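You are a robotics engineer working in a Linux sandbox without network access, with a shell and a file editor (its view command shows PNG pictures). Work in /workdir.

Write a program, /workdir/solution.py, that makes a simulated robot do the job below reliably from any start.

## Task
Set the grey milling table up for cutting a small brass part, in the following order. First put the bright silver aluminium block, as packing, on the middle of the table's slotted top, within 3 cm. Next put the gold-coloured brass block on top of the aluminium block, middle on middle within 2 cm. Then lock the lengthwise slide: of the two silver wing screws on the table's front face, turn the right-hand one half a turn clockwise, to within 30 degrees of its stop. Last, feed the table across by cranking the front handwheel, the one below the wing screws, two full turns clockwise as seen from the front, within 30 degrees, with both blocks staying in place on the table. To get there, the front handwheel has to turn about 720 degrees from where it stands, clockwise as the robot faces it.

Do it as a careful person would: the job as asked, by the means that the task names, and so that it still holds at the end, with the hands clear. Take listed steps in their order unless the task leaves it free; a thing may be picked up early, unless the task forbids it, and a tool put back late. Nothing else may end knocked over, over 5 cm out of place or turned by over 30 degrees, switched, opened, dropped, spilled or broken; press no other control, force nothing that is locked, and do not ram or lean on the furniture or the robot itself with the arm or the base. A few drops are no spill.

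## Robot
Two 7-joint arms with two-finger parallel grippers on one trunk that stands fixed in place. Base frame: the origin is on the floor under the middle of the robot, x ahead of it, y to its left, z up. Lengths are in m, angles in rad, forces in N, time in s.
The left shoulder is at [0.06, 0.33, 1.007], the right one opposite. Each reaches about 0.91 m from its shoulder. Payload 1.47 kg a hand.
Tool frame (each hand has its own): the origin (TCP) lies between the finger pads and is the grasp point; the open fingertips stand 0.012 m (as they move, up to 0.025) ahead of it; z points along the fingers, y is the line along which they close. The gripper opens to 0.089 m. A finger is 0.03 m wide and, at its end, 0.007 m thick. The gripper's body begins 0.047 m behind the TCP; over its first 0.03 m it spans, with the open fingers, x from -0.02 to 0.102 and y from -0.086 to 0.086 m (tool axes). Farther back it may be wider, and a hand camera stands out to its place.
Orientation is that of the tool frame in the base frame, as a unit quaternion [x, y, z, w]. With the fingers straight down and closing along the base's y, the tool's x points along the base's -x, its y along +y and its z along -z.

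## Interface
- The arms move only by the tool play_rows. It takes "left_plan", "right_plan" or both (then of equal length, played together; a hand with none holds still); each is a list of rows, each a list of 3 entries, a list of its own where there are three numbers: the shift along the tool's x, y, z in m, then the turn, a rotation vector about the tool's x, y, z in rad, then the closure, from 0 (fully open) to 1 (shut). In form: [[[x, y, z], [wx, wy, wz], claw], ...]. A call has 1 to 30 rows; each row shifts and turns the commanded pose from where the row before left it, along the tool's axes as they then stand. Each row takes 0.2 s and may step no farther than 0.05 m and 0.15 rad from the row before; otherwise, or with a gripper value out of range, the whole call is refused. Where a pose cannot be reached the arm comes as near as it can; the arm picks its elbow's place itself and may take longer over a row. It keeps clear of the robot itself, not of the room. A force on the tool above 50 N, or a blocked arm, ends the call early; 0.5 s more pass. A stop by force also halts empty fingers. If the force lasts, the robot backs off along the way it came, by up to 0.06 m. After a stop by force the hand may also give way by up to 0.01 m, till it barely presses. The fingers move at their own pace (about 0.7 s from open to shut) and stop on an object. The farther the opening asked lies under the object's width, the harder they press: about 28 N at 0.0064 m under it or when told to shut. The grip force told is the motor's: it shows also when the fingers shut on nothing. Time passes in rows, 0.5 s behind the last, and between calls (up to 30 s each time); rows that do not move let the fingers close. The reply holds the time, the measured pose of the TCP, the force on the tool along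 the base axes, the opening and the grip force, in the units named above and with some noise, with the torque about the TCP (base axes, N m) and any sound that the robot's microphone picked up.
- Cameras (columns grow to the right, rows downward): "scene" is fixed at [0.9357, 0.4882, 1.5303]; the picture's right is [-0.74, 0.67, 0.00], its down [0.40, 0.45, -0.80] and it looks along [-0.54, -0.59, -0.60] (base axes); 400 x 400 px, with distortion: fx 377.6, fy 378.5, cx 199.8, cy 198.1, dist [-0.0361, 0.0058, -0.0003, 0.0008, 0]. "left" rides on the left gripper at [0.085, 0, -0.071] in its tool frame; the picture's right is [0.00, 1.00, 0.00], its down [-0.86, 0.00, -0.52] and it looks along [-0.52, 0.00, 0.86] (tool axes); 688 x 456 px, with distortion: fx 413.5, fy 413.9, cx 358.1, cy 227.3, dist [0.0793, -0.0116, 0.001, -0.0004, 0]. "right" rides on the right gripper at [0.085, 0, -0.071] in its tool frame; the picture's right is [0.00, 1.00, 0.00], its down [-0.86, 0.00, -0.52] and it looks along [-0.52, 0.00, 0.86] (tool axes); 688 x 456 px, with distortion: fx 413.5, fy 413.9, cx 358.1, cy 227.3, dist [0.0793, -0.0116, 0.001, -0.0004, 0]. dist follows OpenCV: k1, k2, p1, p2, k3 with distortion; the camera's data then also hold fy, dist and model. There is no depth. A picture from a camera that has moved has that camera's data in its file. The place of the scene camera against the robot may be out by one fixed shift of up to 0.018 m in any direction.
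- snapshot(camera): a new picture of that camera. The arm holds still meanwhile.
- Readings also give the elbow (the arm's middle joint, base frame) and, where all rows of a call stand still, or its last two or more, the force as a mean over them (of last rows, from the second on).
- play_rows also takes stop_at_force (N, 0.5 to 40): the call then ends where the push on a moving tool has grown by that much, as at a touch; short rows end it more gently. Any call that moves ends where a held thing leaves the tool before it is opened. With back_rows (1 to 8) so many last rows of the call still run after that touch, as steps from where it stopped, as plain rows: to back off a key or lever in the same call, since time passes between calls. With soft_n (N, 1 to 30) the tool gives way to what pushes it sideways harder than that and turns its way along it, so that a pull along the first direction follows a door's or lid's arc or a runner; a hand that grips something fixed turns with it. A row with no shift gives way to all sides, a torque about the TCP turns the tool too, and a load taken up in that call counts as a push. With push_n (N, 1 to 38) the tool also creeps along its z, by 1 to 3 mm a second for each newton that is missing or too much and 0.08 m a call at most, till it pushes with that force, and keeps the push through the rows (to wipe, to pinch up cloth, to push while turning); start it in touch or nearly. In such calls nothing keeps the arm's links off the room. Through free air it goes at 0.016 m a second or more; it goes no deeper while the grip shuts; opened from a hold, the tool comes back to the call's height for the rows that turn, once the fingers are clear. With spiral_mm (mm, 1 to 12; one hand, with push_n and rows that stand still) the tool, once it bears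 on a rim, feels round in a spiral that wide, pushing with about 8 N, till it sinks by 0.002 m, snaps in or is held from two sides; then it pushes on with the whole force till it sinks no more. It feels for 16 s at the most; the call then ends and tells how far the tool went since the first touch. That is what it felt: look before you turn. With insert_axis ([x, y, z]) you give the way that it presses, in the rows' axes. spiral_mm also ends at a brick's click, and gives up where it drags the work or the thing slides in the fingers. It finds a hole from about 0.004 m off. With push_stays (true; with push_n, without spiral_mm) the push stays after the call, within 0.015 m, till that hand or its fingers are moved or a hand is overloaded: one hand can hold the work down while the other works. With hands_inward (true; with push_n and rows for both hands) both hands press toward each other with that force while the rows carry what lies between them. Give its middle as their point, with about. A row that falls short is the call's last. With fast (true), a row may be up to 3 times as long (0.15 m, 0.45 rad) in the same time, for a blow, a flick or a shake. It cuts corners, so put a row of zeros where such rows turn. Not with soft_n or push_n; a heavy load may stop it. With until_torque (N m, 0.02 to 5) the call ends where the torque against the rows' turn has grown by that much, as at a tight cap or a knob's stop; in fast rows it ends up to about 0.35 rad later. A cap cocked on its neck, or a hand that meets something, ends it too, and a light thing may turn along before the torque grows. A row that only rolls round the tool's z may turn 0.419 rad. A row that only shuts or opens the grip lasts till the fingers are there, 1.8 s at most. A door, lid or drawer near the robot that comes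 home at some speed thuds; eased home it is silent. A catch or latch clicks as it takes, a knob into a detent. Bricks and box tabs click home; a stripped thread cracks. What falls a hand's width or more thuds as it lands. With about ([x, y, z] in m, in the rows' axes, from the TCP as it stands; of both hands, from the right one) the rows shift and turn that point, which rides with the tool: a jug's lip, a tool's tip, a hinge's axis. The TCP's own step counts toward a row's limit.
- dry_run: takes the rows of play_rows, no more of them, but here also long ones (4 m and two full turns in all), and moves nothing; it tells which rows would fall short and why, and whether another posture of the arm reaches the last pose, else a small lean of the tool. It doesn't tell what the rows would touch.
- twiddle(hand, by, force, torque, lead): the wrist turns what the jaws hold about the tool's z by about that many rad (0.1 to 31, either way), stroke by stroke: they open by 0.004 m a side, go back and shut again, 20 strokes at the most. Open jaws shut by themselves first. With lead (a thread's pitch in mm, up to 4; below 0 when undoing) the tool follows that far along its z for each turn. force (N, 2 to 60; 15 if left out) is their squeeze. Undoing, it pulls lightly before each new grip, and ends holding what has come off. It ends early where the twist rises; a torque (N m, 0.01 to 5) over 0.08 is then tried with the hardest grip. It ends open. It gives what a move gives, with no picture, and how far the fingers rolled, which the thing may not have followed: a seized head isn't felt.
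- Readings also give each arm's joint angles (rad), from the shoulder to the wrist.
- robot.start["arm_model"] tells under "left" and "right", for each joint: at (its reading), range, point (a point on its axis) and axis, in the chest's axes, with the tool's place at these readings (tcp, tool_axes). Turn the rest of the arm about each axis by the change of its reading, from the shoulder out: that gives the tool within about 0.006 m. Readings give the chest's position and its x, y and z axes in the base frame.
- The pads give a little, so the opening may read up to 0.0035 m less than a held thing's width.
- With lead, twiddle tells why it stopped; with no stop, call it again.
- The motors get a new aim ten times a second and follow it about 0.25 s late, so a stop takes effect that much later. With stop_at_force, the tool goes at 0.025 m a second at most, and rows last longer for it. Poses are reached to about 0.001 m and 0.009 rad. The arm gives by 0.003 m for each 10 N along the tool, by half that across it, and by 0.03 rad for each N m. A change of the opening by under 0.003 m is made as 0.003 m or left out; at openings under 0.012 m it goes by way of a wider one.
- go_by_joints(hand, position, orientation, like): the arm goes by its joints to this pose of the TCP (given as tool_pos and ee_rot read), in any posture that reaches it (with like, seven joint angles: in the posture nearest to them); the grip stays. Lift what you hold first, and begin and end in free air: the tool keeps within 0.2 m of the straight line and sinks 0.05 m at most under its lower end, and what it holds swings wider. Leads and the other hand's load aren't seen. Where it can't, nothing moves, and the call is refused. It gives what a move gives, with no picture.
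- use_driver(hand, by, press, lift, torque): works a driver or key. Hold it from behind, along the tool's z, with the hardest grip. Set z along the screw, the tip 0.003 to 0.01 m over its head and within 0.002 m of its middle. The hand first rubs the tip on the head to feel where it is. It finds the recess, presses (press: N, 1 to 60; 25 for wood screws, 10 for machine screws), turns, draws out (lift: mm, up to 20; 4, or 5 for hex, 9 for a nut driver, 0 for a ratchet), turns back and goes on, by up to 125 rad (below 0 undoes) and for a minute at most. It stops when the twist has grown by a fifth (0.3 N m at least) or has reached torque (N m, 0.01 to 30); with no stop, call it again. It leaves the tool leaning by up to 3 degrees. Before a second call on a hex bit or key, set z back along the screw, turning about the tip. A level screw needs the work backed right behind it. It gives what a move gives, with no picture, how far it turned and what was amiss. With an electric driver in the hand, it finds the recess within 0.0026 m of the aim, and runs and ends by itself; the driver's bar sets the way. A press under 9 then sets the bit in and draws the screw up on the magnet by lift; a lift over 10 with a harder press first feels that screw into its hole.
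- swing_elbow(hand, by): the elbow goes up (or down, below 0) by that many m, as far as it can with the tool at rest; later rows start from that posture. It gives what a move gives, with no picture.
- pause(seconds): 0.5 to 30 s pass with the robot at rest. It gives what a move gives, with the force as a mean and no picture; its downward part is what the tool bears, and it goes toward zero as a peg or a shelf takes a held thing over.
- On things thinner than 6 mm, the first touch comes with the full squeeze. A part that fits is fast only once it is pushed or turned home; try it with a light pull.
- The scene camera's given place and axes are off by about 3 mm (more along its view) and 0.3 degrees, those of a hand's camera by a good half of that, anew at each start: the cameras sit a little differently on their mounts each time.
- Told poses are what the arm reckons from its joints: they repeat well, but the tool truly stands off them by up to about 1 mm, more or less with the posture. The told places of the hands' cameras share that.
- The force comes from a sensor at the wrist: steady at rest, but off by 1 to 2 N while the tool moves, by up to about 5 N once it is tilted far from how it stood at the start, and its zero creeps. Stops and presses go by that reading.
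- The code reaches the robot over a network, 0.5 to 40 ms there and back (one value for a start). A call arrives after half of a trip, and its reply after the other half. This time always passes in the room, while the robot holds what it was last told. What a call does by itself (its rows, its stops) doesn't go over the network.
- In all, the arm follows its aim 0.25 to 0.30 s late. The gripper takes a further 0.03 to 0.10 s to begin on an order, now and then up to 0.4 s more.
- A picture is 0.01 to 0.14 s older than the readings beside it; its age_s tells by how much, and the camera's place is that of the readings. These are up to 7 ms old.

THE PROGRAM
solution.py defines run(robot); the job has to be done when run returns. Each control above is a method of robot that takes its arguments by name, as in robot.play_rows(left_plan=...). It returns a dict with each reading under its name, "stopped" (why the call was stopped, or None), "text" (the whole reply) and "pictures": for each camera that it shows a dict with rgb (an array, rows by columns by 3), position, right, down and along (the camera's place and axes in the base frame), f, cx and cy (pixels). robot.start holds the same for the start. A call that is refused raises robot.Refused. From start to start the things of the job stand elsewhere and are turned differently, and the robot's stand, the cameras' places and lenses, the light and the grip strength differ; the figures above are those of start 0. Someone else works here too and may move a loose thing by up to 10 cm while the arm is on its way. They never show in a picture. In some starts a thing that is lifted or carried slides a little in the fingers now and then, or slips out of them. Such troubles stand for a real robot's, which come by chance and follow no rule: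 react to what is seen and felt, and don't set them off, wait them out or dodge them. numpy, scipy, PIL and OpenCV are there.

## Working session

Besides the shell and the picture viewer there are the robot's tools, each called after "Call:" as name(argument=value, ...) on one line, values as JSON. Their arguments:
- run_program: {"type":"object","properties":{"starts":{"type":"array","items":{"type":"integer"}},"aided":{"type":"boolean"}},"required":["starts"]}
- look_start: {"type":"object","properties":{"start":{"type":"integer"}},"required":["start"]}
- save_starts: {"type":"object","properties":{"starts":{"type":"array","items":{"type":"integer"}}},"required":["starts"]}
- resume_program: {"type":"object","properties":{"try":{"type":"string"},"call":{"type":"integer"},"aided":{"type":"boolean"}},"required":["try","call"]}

Start 0 reads:
t: 0.0
left_tool_pos: [0.3612, 0.1522, 1.2579]
left_ee_rot: [0.0, 1.0, 0.0, 0.0]
left_contact_force: [0.0, 0.0, 0.0]
left_ft_torque: [0.0, 0.0, 0.0]
left_gripper_width: 0.0889
left_grip_force: 0.0
left_joint angles: [1.019, -0.25, -0.363, 1.412, -0.094, 1.96, -2.512]
left_elbow: [0.063, 0.3611, 1.3028]
right_tool_pos: [0.3625, -0.1475, 1.1889]
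right_ee_rot: [0.0, 1.0, 0.0, 0.0]
right_contact_force: [0.0, 0.0, 0.0]
right_ft_torque: [0.0, 0.0, 0.0]
right_gripper_width: 0.0889
right_grip_force: 0.0
right_joint angles: [1.148, -0.382, -0.433, 1.73, -0.161, 1.759, -2.429]
right_elbow: [0.0528, -0.3979, 1.297]
chest position: [0.0001, 0.0001, 1.007]
chest axes: [[1.0, -0.0002, 0.0], [0.0002, 1.0, 0.0], [0.0, 0.0, 1.0]]
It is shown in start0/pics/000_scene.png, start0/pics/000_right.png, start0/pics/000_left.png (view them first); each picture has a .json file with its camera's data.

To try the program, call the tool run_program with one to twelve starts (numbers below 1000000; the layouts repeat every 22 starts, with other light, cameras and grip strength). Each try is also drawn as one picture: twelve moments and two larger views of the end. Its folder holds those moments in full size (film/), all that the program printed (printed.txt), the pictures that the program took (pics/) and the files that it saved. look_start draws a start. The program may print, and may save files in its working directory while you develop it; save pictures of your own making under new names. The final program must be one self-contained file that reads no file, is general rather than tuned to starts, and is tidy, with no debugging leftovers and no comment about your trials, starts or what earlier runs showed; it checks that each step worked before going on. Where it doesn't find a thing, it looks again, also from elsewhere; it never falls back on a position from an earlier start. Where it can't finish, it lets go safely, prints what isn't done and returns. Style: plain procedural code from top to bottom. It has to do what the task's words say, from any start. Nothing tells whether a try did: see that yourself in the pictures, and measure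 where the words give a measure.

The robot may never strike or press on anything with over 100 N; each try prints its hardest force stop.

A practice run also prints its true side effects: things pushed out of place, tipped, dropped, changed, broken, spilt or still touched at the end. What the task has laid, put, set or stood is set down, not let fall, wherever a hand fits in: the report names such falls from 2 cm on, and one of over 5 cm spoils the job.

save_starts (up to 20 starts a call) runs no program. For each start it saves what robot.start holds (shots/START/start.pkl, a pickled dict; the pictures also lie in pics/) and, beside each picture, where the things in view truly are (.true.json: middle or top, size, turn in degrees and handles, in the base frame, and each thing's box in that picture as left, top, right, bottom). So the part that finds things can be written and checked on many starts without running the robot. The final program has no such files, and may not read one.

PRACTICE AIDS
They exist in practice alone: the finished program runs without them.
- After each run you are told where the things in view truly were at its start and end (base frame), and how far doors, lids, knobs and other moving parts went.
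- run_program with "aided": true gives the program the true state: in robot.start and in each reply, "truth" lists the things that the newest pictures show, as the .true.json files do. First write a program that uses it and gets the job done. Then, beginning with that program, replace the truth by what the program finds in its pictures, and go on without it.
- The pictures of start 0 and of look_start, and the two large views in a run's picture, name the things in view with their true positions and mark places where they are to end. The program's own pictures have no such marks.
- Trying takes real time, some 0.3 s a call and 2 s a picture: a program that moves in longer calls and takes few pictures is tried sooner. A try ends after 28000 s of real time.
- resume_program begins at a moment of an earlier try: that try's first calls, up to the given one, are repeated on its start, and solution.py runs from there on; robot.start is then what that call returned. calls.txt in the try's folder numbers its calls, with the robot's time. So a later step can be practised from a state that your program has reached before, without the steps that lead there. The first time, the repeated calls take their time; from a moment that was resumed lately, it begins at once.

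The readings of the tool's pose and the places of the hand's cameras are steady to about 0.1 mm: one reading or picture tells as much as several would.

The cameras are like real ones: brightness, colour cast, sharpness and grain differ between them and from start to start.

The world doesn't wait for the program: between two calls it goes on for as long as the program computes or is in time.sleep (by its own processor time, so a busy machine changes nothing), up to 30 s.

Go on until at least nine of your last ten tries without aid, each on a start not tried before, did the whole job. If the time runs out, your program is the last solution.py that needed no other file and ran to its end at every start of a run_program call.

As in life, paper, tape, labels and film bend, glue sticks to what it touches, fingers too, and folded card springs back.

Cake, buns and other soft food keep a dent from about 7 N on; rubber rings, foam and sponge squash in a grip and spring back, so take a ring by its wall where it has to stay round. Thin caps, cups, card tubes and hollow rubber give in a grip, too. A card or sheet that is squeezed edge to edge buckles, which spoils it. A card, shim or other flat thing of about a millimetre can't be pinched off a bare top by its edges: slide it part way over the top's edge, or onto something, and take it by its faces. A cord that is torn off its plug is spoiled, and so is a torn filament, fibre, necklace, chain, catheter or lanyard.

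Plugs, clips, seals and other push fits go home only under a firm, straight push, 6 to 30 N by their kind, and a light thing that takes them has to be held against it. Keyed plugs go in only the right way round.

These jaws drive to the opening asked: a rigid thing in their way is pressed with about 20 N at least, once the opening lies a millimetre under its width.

```bash
cd /workdir; ls -laR . | head -50; cat start0/pics/*.json; nproc; python3 --version
```

```text
.:
total 16
drwxr-xr-x  4 agent agent 4096 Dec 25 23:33 .
drwxr-xr-x 22 root  root  4096 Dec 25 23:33 ..
drwxr-xr-x  2 agent agent 4096 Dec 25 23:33 pics
drwxr-xr-x  3 agent agent 4096 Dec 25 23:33 start0

./pics:
total 8
drwxr-xr-x 2 agent agent 4096 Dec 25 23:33 .
drwxr-xr-x 4 agent agent 4096 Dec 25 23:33 ..

./start0:
total 12
drwxr-xr-x 3 agent agent 4096 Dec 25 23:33 .
drwxr-xr-x 4 agent agent 4096 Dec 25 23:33 ..
drwxr-xr-x 2 agent agent 4096 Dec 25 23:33 pics

./start0/pics:
total 1136
drwxr-xr-x 2 agent agent   4096 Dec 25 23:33 .
drwxr-xr-x 3 agent agent   4096 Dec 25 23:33 ..
-rw-r--r-- 1 agent agent    272 Jan  1  1970 000_left.json
-rw-r--r-- 1 agent agent 500244 Jan  1  1970 000_left.png
-rw-r--r-- 1 agent agent    272 Jan  1  1970 000_right.json
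-rw-r--r-- 1 agent agent 415657 Jan  1  1970 000_right.png
-rw-r--r-- 1 agent agent    277 Jan  1  1970 000_scene.json
-rw-r--r-- 1 agent agent 220215 Jan  1  1970 000_scene.png
{"position": [0.275, 0.152, 1.3289], "right": [-0.0004, 1.0, 0.0014], "down": [0.8557, -0.0003, 0.5174], "along": [0.5174, 0.0013, -0.8557], "f": 413.5, "cx": 358.1, "cy": 227.3, "fy": 413.9, "dist": [0.0793, -0.0116, 0.001, -0.0004, 0], "model": "radial", "age_s": 0.048}{"position": [0.2774, -0.1472, 1.259], "right": [-0.0002, 1.0, 0.001], "down": [0.8563, -0.0004, 0.5165], "along": [0.5165, 0.001, -0.8563], "f": 413.5, "cx": 358.1, "cy": 227.3, "fy": 413.9, "dist": [0.0793, -0.0116, 0.001, -0.0004, 0], "model": "radial", "age_s": 0.037}{"position": [0.9357, 0.4882, 1.5303], "right": [-0.7419, 0.6705, 0.0], "down": [0.4024, 0.4452, -0.7999], "along": [-0.5364, -0.5934, -0.6001], "f": 377.6, "cx": 199.8, "cy": 198.1, "fy": 378.5, "dist": [-0.0361, 0.0058, -0.0003, 0.0008, 0], "model": "radial", "age_s": 0.118}2
Python 3.13.15
```

View /workdir/start0/pics/000_scene.png

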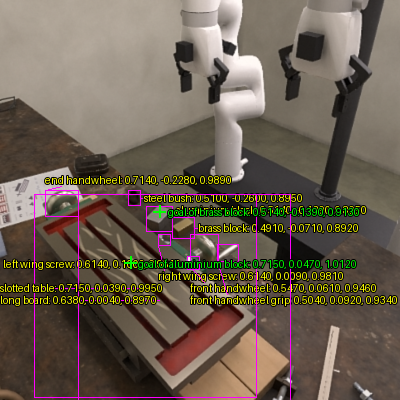

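View /workdir/start0/pics/000_right.png

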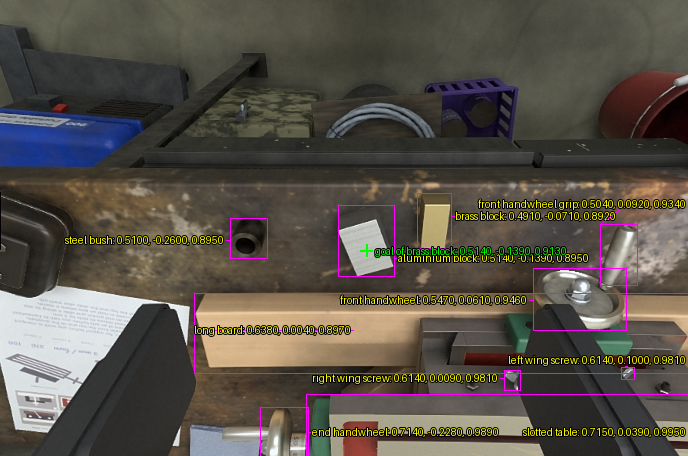

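View /workdir/start0/pics/000_left.png

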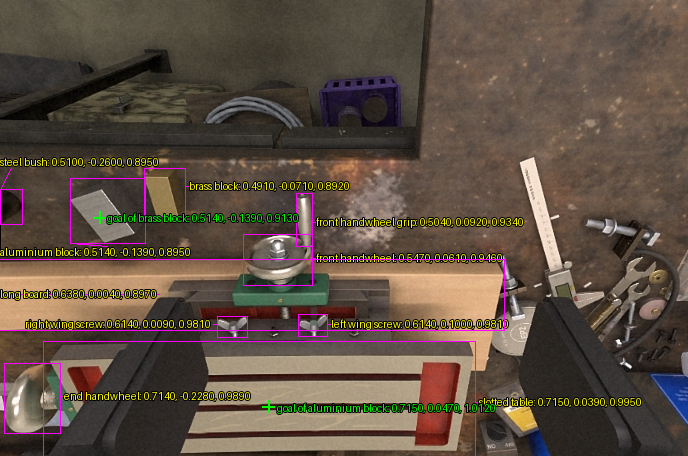

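Call:
save_starts(starts=[0,1,2,3,4,5,6,7,8,9,10,11,12,13,14,15,16,17,18,19])

```text
shots/0: start.pkl, pics/000_scene.true.json, pics/000_right.true.json, pics/000_left.true.json
shots/1: start.pkl, pics/000_scene.true.json, pics/000_right.true.json, pics/000_left.true.json
shots/2: start.pkl, pics/000_scene.true.json, pics/000_right.true.json, pics/000_left.true.json
shots/3: start.pkl, pics/000_scene.true.json, pics/000_right.true.json, pics/000_left.true.json
shots/4: start.pkl, pics/000_scene.true.json, pics/000_right.true.json, pics/000_left.true.json
shots/5: start.pkl, pics/000_scene.true.json, pics/000_right.true.json, pics/000_left.true.json
shots/6: start.pkl, pics/000_scene.true.json, pics/000_right.true.json, pics/000_left.true.json
shots/7: start.pkl, pics/000_scene.true.json, pics/000_right.true.json, pics/000_left.true.json
shots/8: start.pkl, pics/000_scene.true.json, pics/000_right.true.json, pics/000_left.true.json
shots/9: start.pkl, pics/000_scene.true.json, pics/000_right.true.json, pics/000_left.true.json
shots/10: start.pkl, pics/000_scene.true.json, pics/000_right.true.json, pics/000_left.true.json
shots/11: start.pkl, pics/000_scene.true.json, pics/000_right.true.json, pics/000_left.true.json
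shots/12: start.pkl, pics/000_scene.true.json, pics/000_right.true.json, pics/000_left.true.json
shots/13: start.pkl, pics/000_scene.true.json, pics/000_right.true.json, pics/000_left.true.json
shots/14: start.pkl, pics/000_scene.true.json, pics/000_right.true.json, pics/000_left.true.json
shots/15: start.pkl, pics/000_scene.true.json, pics/000_right.true.json, pics/000_left.true.json
shots/16: start.pkl, pics/000_scene.true.json, pics/000_right.true.json, pics/000_left.true.json
shots/17: start.pkl, pics/000_scene.true.json, pics/000_right.true.json, pics/000_left.true.json
shots/18: start.pkl, pics/000_scene.true.json, pics/000_right.true.json, pics/000_left.true.json
shots/19: start.pkl, pics/000_scene.true.json, pics/000_right.true.json, pics/000_left.true.json
```

```bash
cd /workdir; ls shots/0/pics; cat shots/0/pics/000_left.true.json; echo; cat shots/0/pics/000_scene.true.json; python3 -c "
import pickle
d=pickle.load(open('shots/0/start.pkl','rb'))
for k,v in d.items():
    if k=='pictures':
        for c,p in v.items(): print(c,{a:(b.shape if a=='rgb' else b) for a,b in p.items()})
    else: print(k,v)
"
```

```text
000_left.json
000_left.png
000_left.true.json
000_right.json
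000_right.png
000_right.true.json
000_scene.json
000_scene.png
000_scene.true.json
{"time_s": 0.0, "things": [{"name": "aluminium block", "centre": [0.514, -0.139, 0.895], "size": [0.04, 0.06, 0.03], "yaw": -71.0, "tilt": 0, "foot_top_z": [0.88, 0.91], "box": [70, 178, 145, 243]}, {"name": "slotted table top", "top": [0.715, 0.047, 1.012], "size": [0.34, 0.16], "yaw": -90.0}, {"name": "brass block", "centre": [0.491, -0.071, 0.892], "size": [0.025, 0.05, 0.025], "yaw": -90.0, "tilt": 0, "foot_top_z": [0.88, 0.905], "box": [144, 168, 185, 216]}, {"name": "right wing screw", "centre": [0.614, 0.009, 0.981], "handles": [[0.608, 0.009, 0.981]], "moves": "turns", "axis": [1.0, 0.0, 0.0], "pivot": [0.629, 0.009, 0.981], "now": 0.0, "shut_open": [0.0, 180.0], "box": [217, 316, 247, 337]}, {"name": "front handwheel", "centre": [0.547, 0.061, 0.946], "handles": [[0.501, 0.092, 0.934]], "moves": "turns", "axis": [1.0, 0.0, 0.0], "pivot": [0.574, 0.061, 0.946], "now": -0.1, "shut_open": [0.0, 360.0], "box": [243, 234, 312, 285]}, {"name": "steel bush", "centre": [0.51, -0.26, 0.895], "size": [0.032, 0.032, 0.03], "yaw": -90.0, "tilt": 0, "foot_top_z": [0.88, 0.91], "box": [0, 189, 22, 224]}, {"name": "front handwheel grip", "centre": [0.504, 0.092, 0.934], "moves": "turns", "axis": [-1.0, 0.0, 0.0], "pivot": [0.537, 0.092, 0.934], "now": 0.0, "shut_open": [0.0, 360.0], "box": [296, 193, 312, 246]}, {"name": "left wing screw", "centre": [0.614, 0.1, 0.981], "handles": [[0.608, 0.1, 0.981]], "moves": "turns", "axis": [1.0, 0.0, 0.0], "pivot": [0.629, 0.1, 0.981], "now": 0.0, "shut_open": [0.0, 180.0], "box": [298, 314, 327, 336]}, {"name": "end handwheel", "centre": [0.714, -0.228, 0.989], "handles": [[0.732, -0.274, 0.962]], "moves": "turns", "axis": [0.0, 1.0, 0.0], "pivot": [0.714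, -0.201, 0.989], "now": 0.0, "shut_open": [0.0, 360.0], "box": [4, 363, 60, 433]}, {"name": "long board", "centre": [0.638, 0.004, 0.897], "size": [0.658, 0.087, 0.035], "yaw": -90.0, "tilt": 0, "foot_top_z": [0.88, 0.915], "box": [-1, 259, 504, 330]}, {"name": "slotted table", "centre": [0.715, 0.039, 0.995], "moves": "slides", "axis": [0.0, -1.0, 0.0], "now": -0.0, "shut_open": [-0.095, 0.115], "box": [43, 341, 475, 458]}]}
{"time_s": 0.0, "things": [{"name": "aluminium block", "centre": [0.514, -0.139, 0.895], "size": [0.04, 0.06, 0.03], "yaw": -71.0, "tilt": 0, "foot_top_z": [0.88, 0.91], "box": [146, 206, 172, 231]}, {"name": "slotted table top", "top": [0.715, 0.047, 1.012], "size": [0.34, 0.16], "yaw": -90.0}, {"name": "brass block", "centre": [0.491, -0.071, 0.892], "size": [0.025, 0.05, 0.025], "yaw": -90.0, "tilt": 0, "foot_top_z": [0.88, 0.905], "box": [172, 217, 194, 238]}, {"name": "right wing screw", "centre": [0.614, 0.009, 0.981], "handles": [[0.608, 0.009, 0.981]], "moves": "turns", "axis": [1.0, 0.0, 0.0], "pivot": [0.629, 0.009, 0.981], "now": 0.0, "shut_open": [0.0, 180.0], "box": [158, 234, 170, 245]}, {"name": "front handwheel", "centre": [0.547, 0.061, 0.946], "handles": [[0.501, 0.092, 0.934]], "moves": "turns", "axis": [1.0, 0.0, 0.0], "pivot": [0.574, 0.061, 0.946], "now": -0.1, "shut_open": [0.0, 360.0], "box": [190, 234, 218, 266]}, {"name": "steel bush", "centre": [0.51, -0.26, 0.895], "size": [0.032, 0.032, 0.03], "yaw": -90.0, "tilt": 0, "foot_top_z": [0.88, 0.91], "box": [128, 190, 140, 205]}, {"name": "front handwheel grip", "centre": [0.504, 0.092, 0.934], "moves": "turns", "axis": [-1.0, 0.0, 0.0], "pivot": [0.537, 0.092, 0.934], "now": 0.0, "shut_open": [0.0, 360.0], "box": [217, 244, 238, 261]}, {"name": "left wing screw", "centre":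 [0.614, 0.1, 0.981], "handles": [[0.608, 0.1, 0.981]], "moves": "turns", "axis": [1.0, 0.0, 0.0], "pivot": [0.629, 0.1, 0.981], "now": 0.0, "shut_open": [0.0, 180.0], "box": [187, 256, 199, 269]}, {"name": "end handwheel", "centre": [0.714, -0.228, 0.989], "handles": [[0.732, -0.274, 0.962]], "moves": "turns", "axis": [0.0, 1.0, 0.0], "pivot": [0.714, -0.201, 0.989], "now": 0.0, "shut_open": [0.0, 360.0], "box": [45, 190, 78, 216]}, {"name": "long board", "centre": [0.638, 0.004, 0.897], "size": [0.658, 0.087, 0.035], "yaw": -90.0, "tilt": 0, "foot_top_z": [0.88, 0.915], "box": [78, 194, 290, 402]}, {"name": "slotted table", "centre": [0.715, 0.039, 0.995], "moves": "slides", "axis": [0.0, -1.0, 0.0], "now": -0.0, "shut_open": [-0.095, 0.115], "box": [34, 194, 256, 397]}]}stopped None
text t: 0.0
left_tool_pos: [0.3612, 0.1522, 1.2579]
left_ee_rot: [0.0, 1.0, 0.0, 0.0]
left_contact_force: [0.0, 0.0, 0.0]
left_ft_torque: [0.0, 0.0, 0.0]
left_gripper_width: 0.0889
left_grip_force: 0.0
left_joint angles: [1.019, -0.25, -0.363, 1.412, -0.094, 1.96, -2.512]
left_elbow: [0.063, 0.3611, 1.3028]
right_tool_pos: [0.3625, -0.1475, 1.1889]
right_ee_rot: [0.0, 1.0, 0.0, 0.0]
right_contact_force: [0.0, 0.0, 0.0]
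right_ft_torque: [0.0, 0.0, 0.0]
right_gripper_width: 0.0889
right_grip_force: 0.0
right_joint angles: [1.148, -0.382, -0.433, 1.73, -0.161, 1.759, -2.429]
right_elbow: [0.0528, -0.3979, 1.297]
chest position: [0.0001, 0.0001, 1.007]
chest axes: [[1.0, -0.0002, 0.0], [0.0002, 1.0, 0.0], [0.0, 0.0, 1.0]]
t 0.0
left_tool_pos [0.3612, 0.1522, 1.2579]
left_ee_rot [0.0, 1.0, 0.0, 0.0]
left_contact_force [0.0, 0.0, 0.0]
left_ft_torque [0.0, 0.0, 0.0]
left_gripper_width 0.0889
left_grip_force 0.0
left_joint angles [1.019, -0.25, -0.363, 1.412, -0.094, 1.96, -2.512]
left_elbow [0.063, 0.3611, 1.3028]
right_tool_pos [0.3625, -0.1475, 1.1889]
right_ee_rot [0.0, 1.0, 0.0, 0.0]
right_contact_force [0.0, 0.0, 0.0]
right_ft_torque [0.0, 0.0, 0.0]
right_gripper_width 0.0889
right_grip_force 0.0
right_joint angles [1.148, -0.382, -0.433, 1.73, -0.161, 1.759, -2.429]
right_elbow [0.0528, -0.3979, 1.297]
chest position [0.0001, 0.0001, 1.007]
chest axes [[1.0, -0.0002, 0.0], [0.0002, 1.0, 0.0], [0.0, 0.0, 1.0]]
scene {'position': array([0.9357, 0.4882, 1.5303]), 'right': array([-0.7419,  0.6705,  0.    ]), 'down': array([ 0.4024,  0.4452, -0.7999]), 'along': array([-0.5364, -0.5934, -0.6001]), 'f': 377.6, 'cx': 199.8, 'cy': 198.1, 'fy': 378.5, 'dist': array([-0.0361,  0.0058, -0.0003,  0.0008,  0.    ]), 'model': 'radial', 'age_s': 0.118, 'rgb': (400, 400, 3)}
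right {'position': array([ 0.2774, -0.1472,  1.259 ]), 'right': array([-2.e-04,  1.e+00,  1.e-03]), 'down': array([ 8.563e-01, -4.000e-04,  5.165e-01]), 'along': array([ 0.5165,  0.001 , -0.8563]), 'f': 413.5, 'cx': 358.1, 'cy': 227.3, 'fy': 413.9, 'dist': array([ 0.0793, -0.0116,  0.001 , -0.0004,  0.    ]), 'model': 'radial', 'age_s': 0.037, 'rgb': (456, 688, 3)}
left {'position': array([0.275 , 0.152 , 1.3289]), 'right': array([-4.0e-04,  1.0e+00,  1.4e-03]), 'down': array([ 8.557e-01, -3.000e-04,  5.174e-01]), 'along': array([ 0.5174,  0.0013, -0.8557]), 'f': 413.5, 'cx': 358.1, 'cy': 227.3, 'fy': 413.9, 'dist': array([ 0.0793, -0.0116,  0.001 , -0.0004,  0.    ]), 'model': 'radial', 'age_s': 0.048, 'rgb': (456, 688, 3)}
arm_model {'left': {'at': [1.01945, -0.24923, -0.36303, 1.41267, -0.09512, 1.96035, -2.51083], 'range': [[-3.05433, 3.05433], [-2.02458, 2.05949], [-3.05433, 3.05433], [-0.05236, 3.15905], [-3.05433, 3.05433], [-1.65806, 3.10669], [-3.05433, 3.05433]], 'point': [[0.06, 0.33, 0.0], [0.06, 0.33, 0.0], [0.0221, 0.3916, 0.2839], [0.0629, 0.3608, 0.2961], [0.2994, 0.1973, 0.4977], [0.2994, 0.1973, 0.4977], [0.3609, 0.1525, 0.4007]], 'axis': [[0.0, 0.0, -1.0], [0.8518, 0.5239, 0.0], [0.1292, -0.2101, -0.9691], [0.616, 0.7829, -0.0876], [-0.7471, 0.5452, -0.3803], [0.5895, 0.8078, 0.0002], [-0.0006, 0.0001, 1.0]], 'slides': [False, False, False, False, False, False, False], 'tcp': [0.361, 0.1525, 0.2509], 'tool_axes': [[-1.0, -0.0003, -0.0006], [-0.0003, 1.0, -0.0001], [0.0006, -0.0001, -1.0]]}, 'right': {'at': [1.14843, -0.38258, -0.43337, 1.73032, -0.16022, 1.75947, -2.42897], 'range': [[-3.05433, 3.05433], [-2.02458, 2.05949], [-3.05433, 3.05433], [-0.05236, 3.15905], [-3.05433, 3.05433], [-1.65806, 3.10669], [-3.05433, 3.05433]], 'point': [[0.06, -0.33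, 0.0], [0.06, -0.33, 0.0], [0.0152, -0.4298, 0.2718], [0.0534, -0.3985, 0.2896], [0.3052, -0.1972, 0.4289], [0.3052, -0.1972, 0.4289], [0.3627, -0.1475, 0.3318]], 'axis': [[0.0, 0.0, 1.0], [-0.9121, 0.4099, 0.0], [-0.153, -0.3405, 0.9277], [-0.6681, 0.7273, 0.1568], [0.7432, 0.6424, 0.1871], [-0.6539, 0.7566, 0.0], [-0.0004, -0.0004, -1.0]], 'slides': [False, False, False, False, False, False, False], 'tcp': [0.3626, -0.1476, 0.182], 'tool_axes': [[-1.0, -0.0001, 0.0004], [-0.0001, 1.0, -0.0004], [-0.0004, -0.0004, -1.0]]}}
```

Call:
save_starts(starts=[20,21,22,23,24,25,26,27,28,29,30,31,32,33,34,35,36,37,38,39])

```text
shots/20: start.pkl, pics/000_scene.true.json, pics/000_right.true.json, pics/000_left.true.json
shots/21: start.pkl, pics/000_scene.true.json, pics/000_right.true.json, pics/000_left.true.json
shots/22: start.pkl, pics/000_scene.true.json, pics/000_right.true.json, pics/000_left.true.json
shots/23: start.pkl, pics/000_scene.true.json, pics/000_right.true.json, pics/000_left.true.json
shots/24: start.pkl, pics/000_scene.true.json, pics/000_right.true.json, pics/000_left.true.json
shots/25: start.pkl, pics/000_scene.true.json, pics/000_right.true.json, pics/000_left.true.json
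shots/26: start.pkl, pics/000_scene.true.json, pics/000_right.true.json, pics/000_left.true.json
shots/27: start.pkl, pics/000_scene.true.json, pics/000_right.true.json, pics/000_left.true.json
shots/28: start.pkl, pics/000_scene.true.json, pics/000_right.true.json, pics/000_left.true.json
shots/29: start.pkl, pics/000_scene.true.json, pics/000_right.true.json, pics/000_left.true.json
shots/30: start.pkl, pics/000_scene.true.json, pics/000_right.true.json, pics/000_left.true.json
shots/31: start.pkl, pics/000_scene.true.json, pics/000_right.true.json, pics/000_left.true.json
shots/32: start.pkl, pics/000_scene.true.json, pics/000_right.true.json, pics/000_left.true.json
shots/33: start.pkl, pics/000_scene.true.json, pics/000_right.true.json, pics/000_left.true.json
shots/34: start.pkl, pics/000_scene.true.json, pics/000_right.true.json, pics/000_left.true.json
shots/35: start.pkl, pics/000_scene.true.json, pics/000_right.true.json, pics/000_left.true.json
shots/36: start.pkl, pics/000_scene.true.json, pics/000_right.true.json, pics/000_left.true.json
shots/37: start.pkl, pics/000_scene.true.json, pics/000_right.true.json, pics/000_left.true.json
shots/38: start.pkl, pics/000_scene.true.json, pics/000_right.true.json, pics/000_left.true.json
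shots/39: start.pkl, pics/000_scene.true.json, pics/000_right.true.json, pics/000_left.true.json
```

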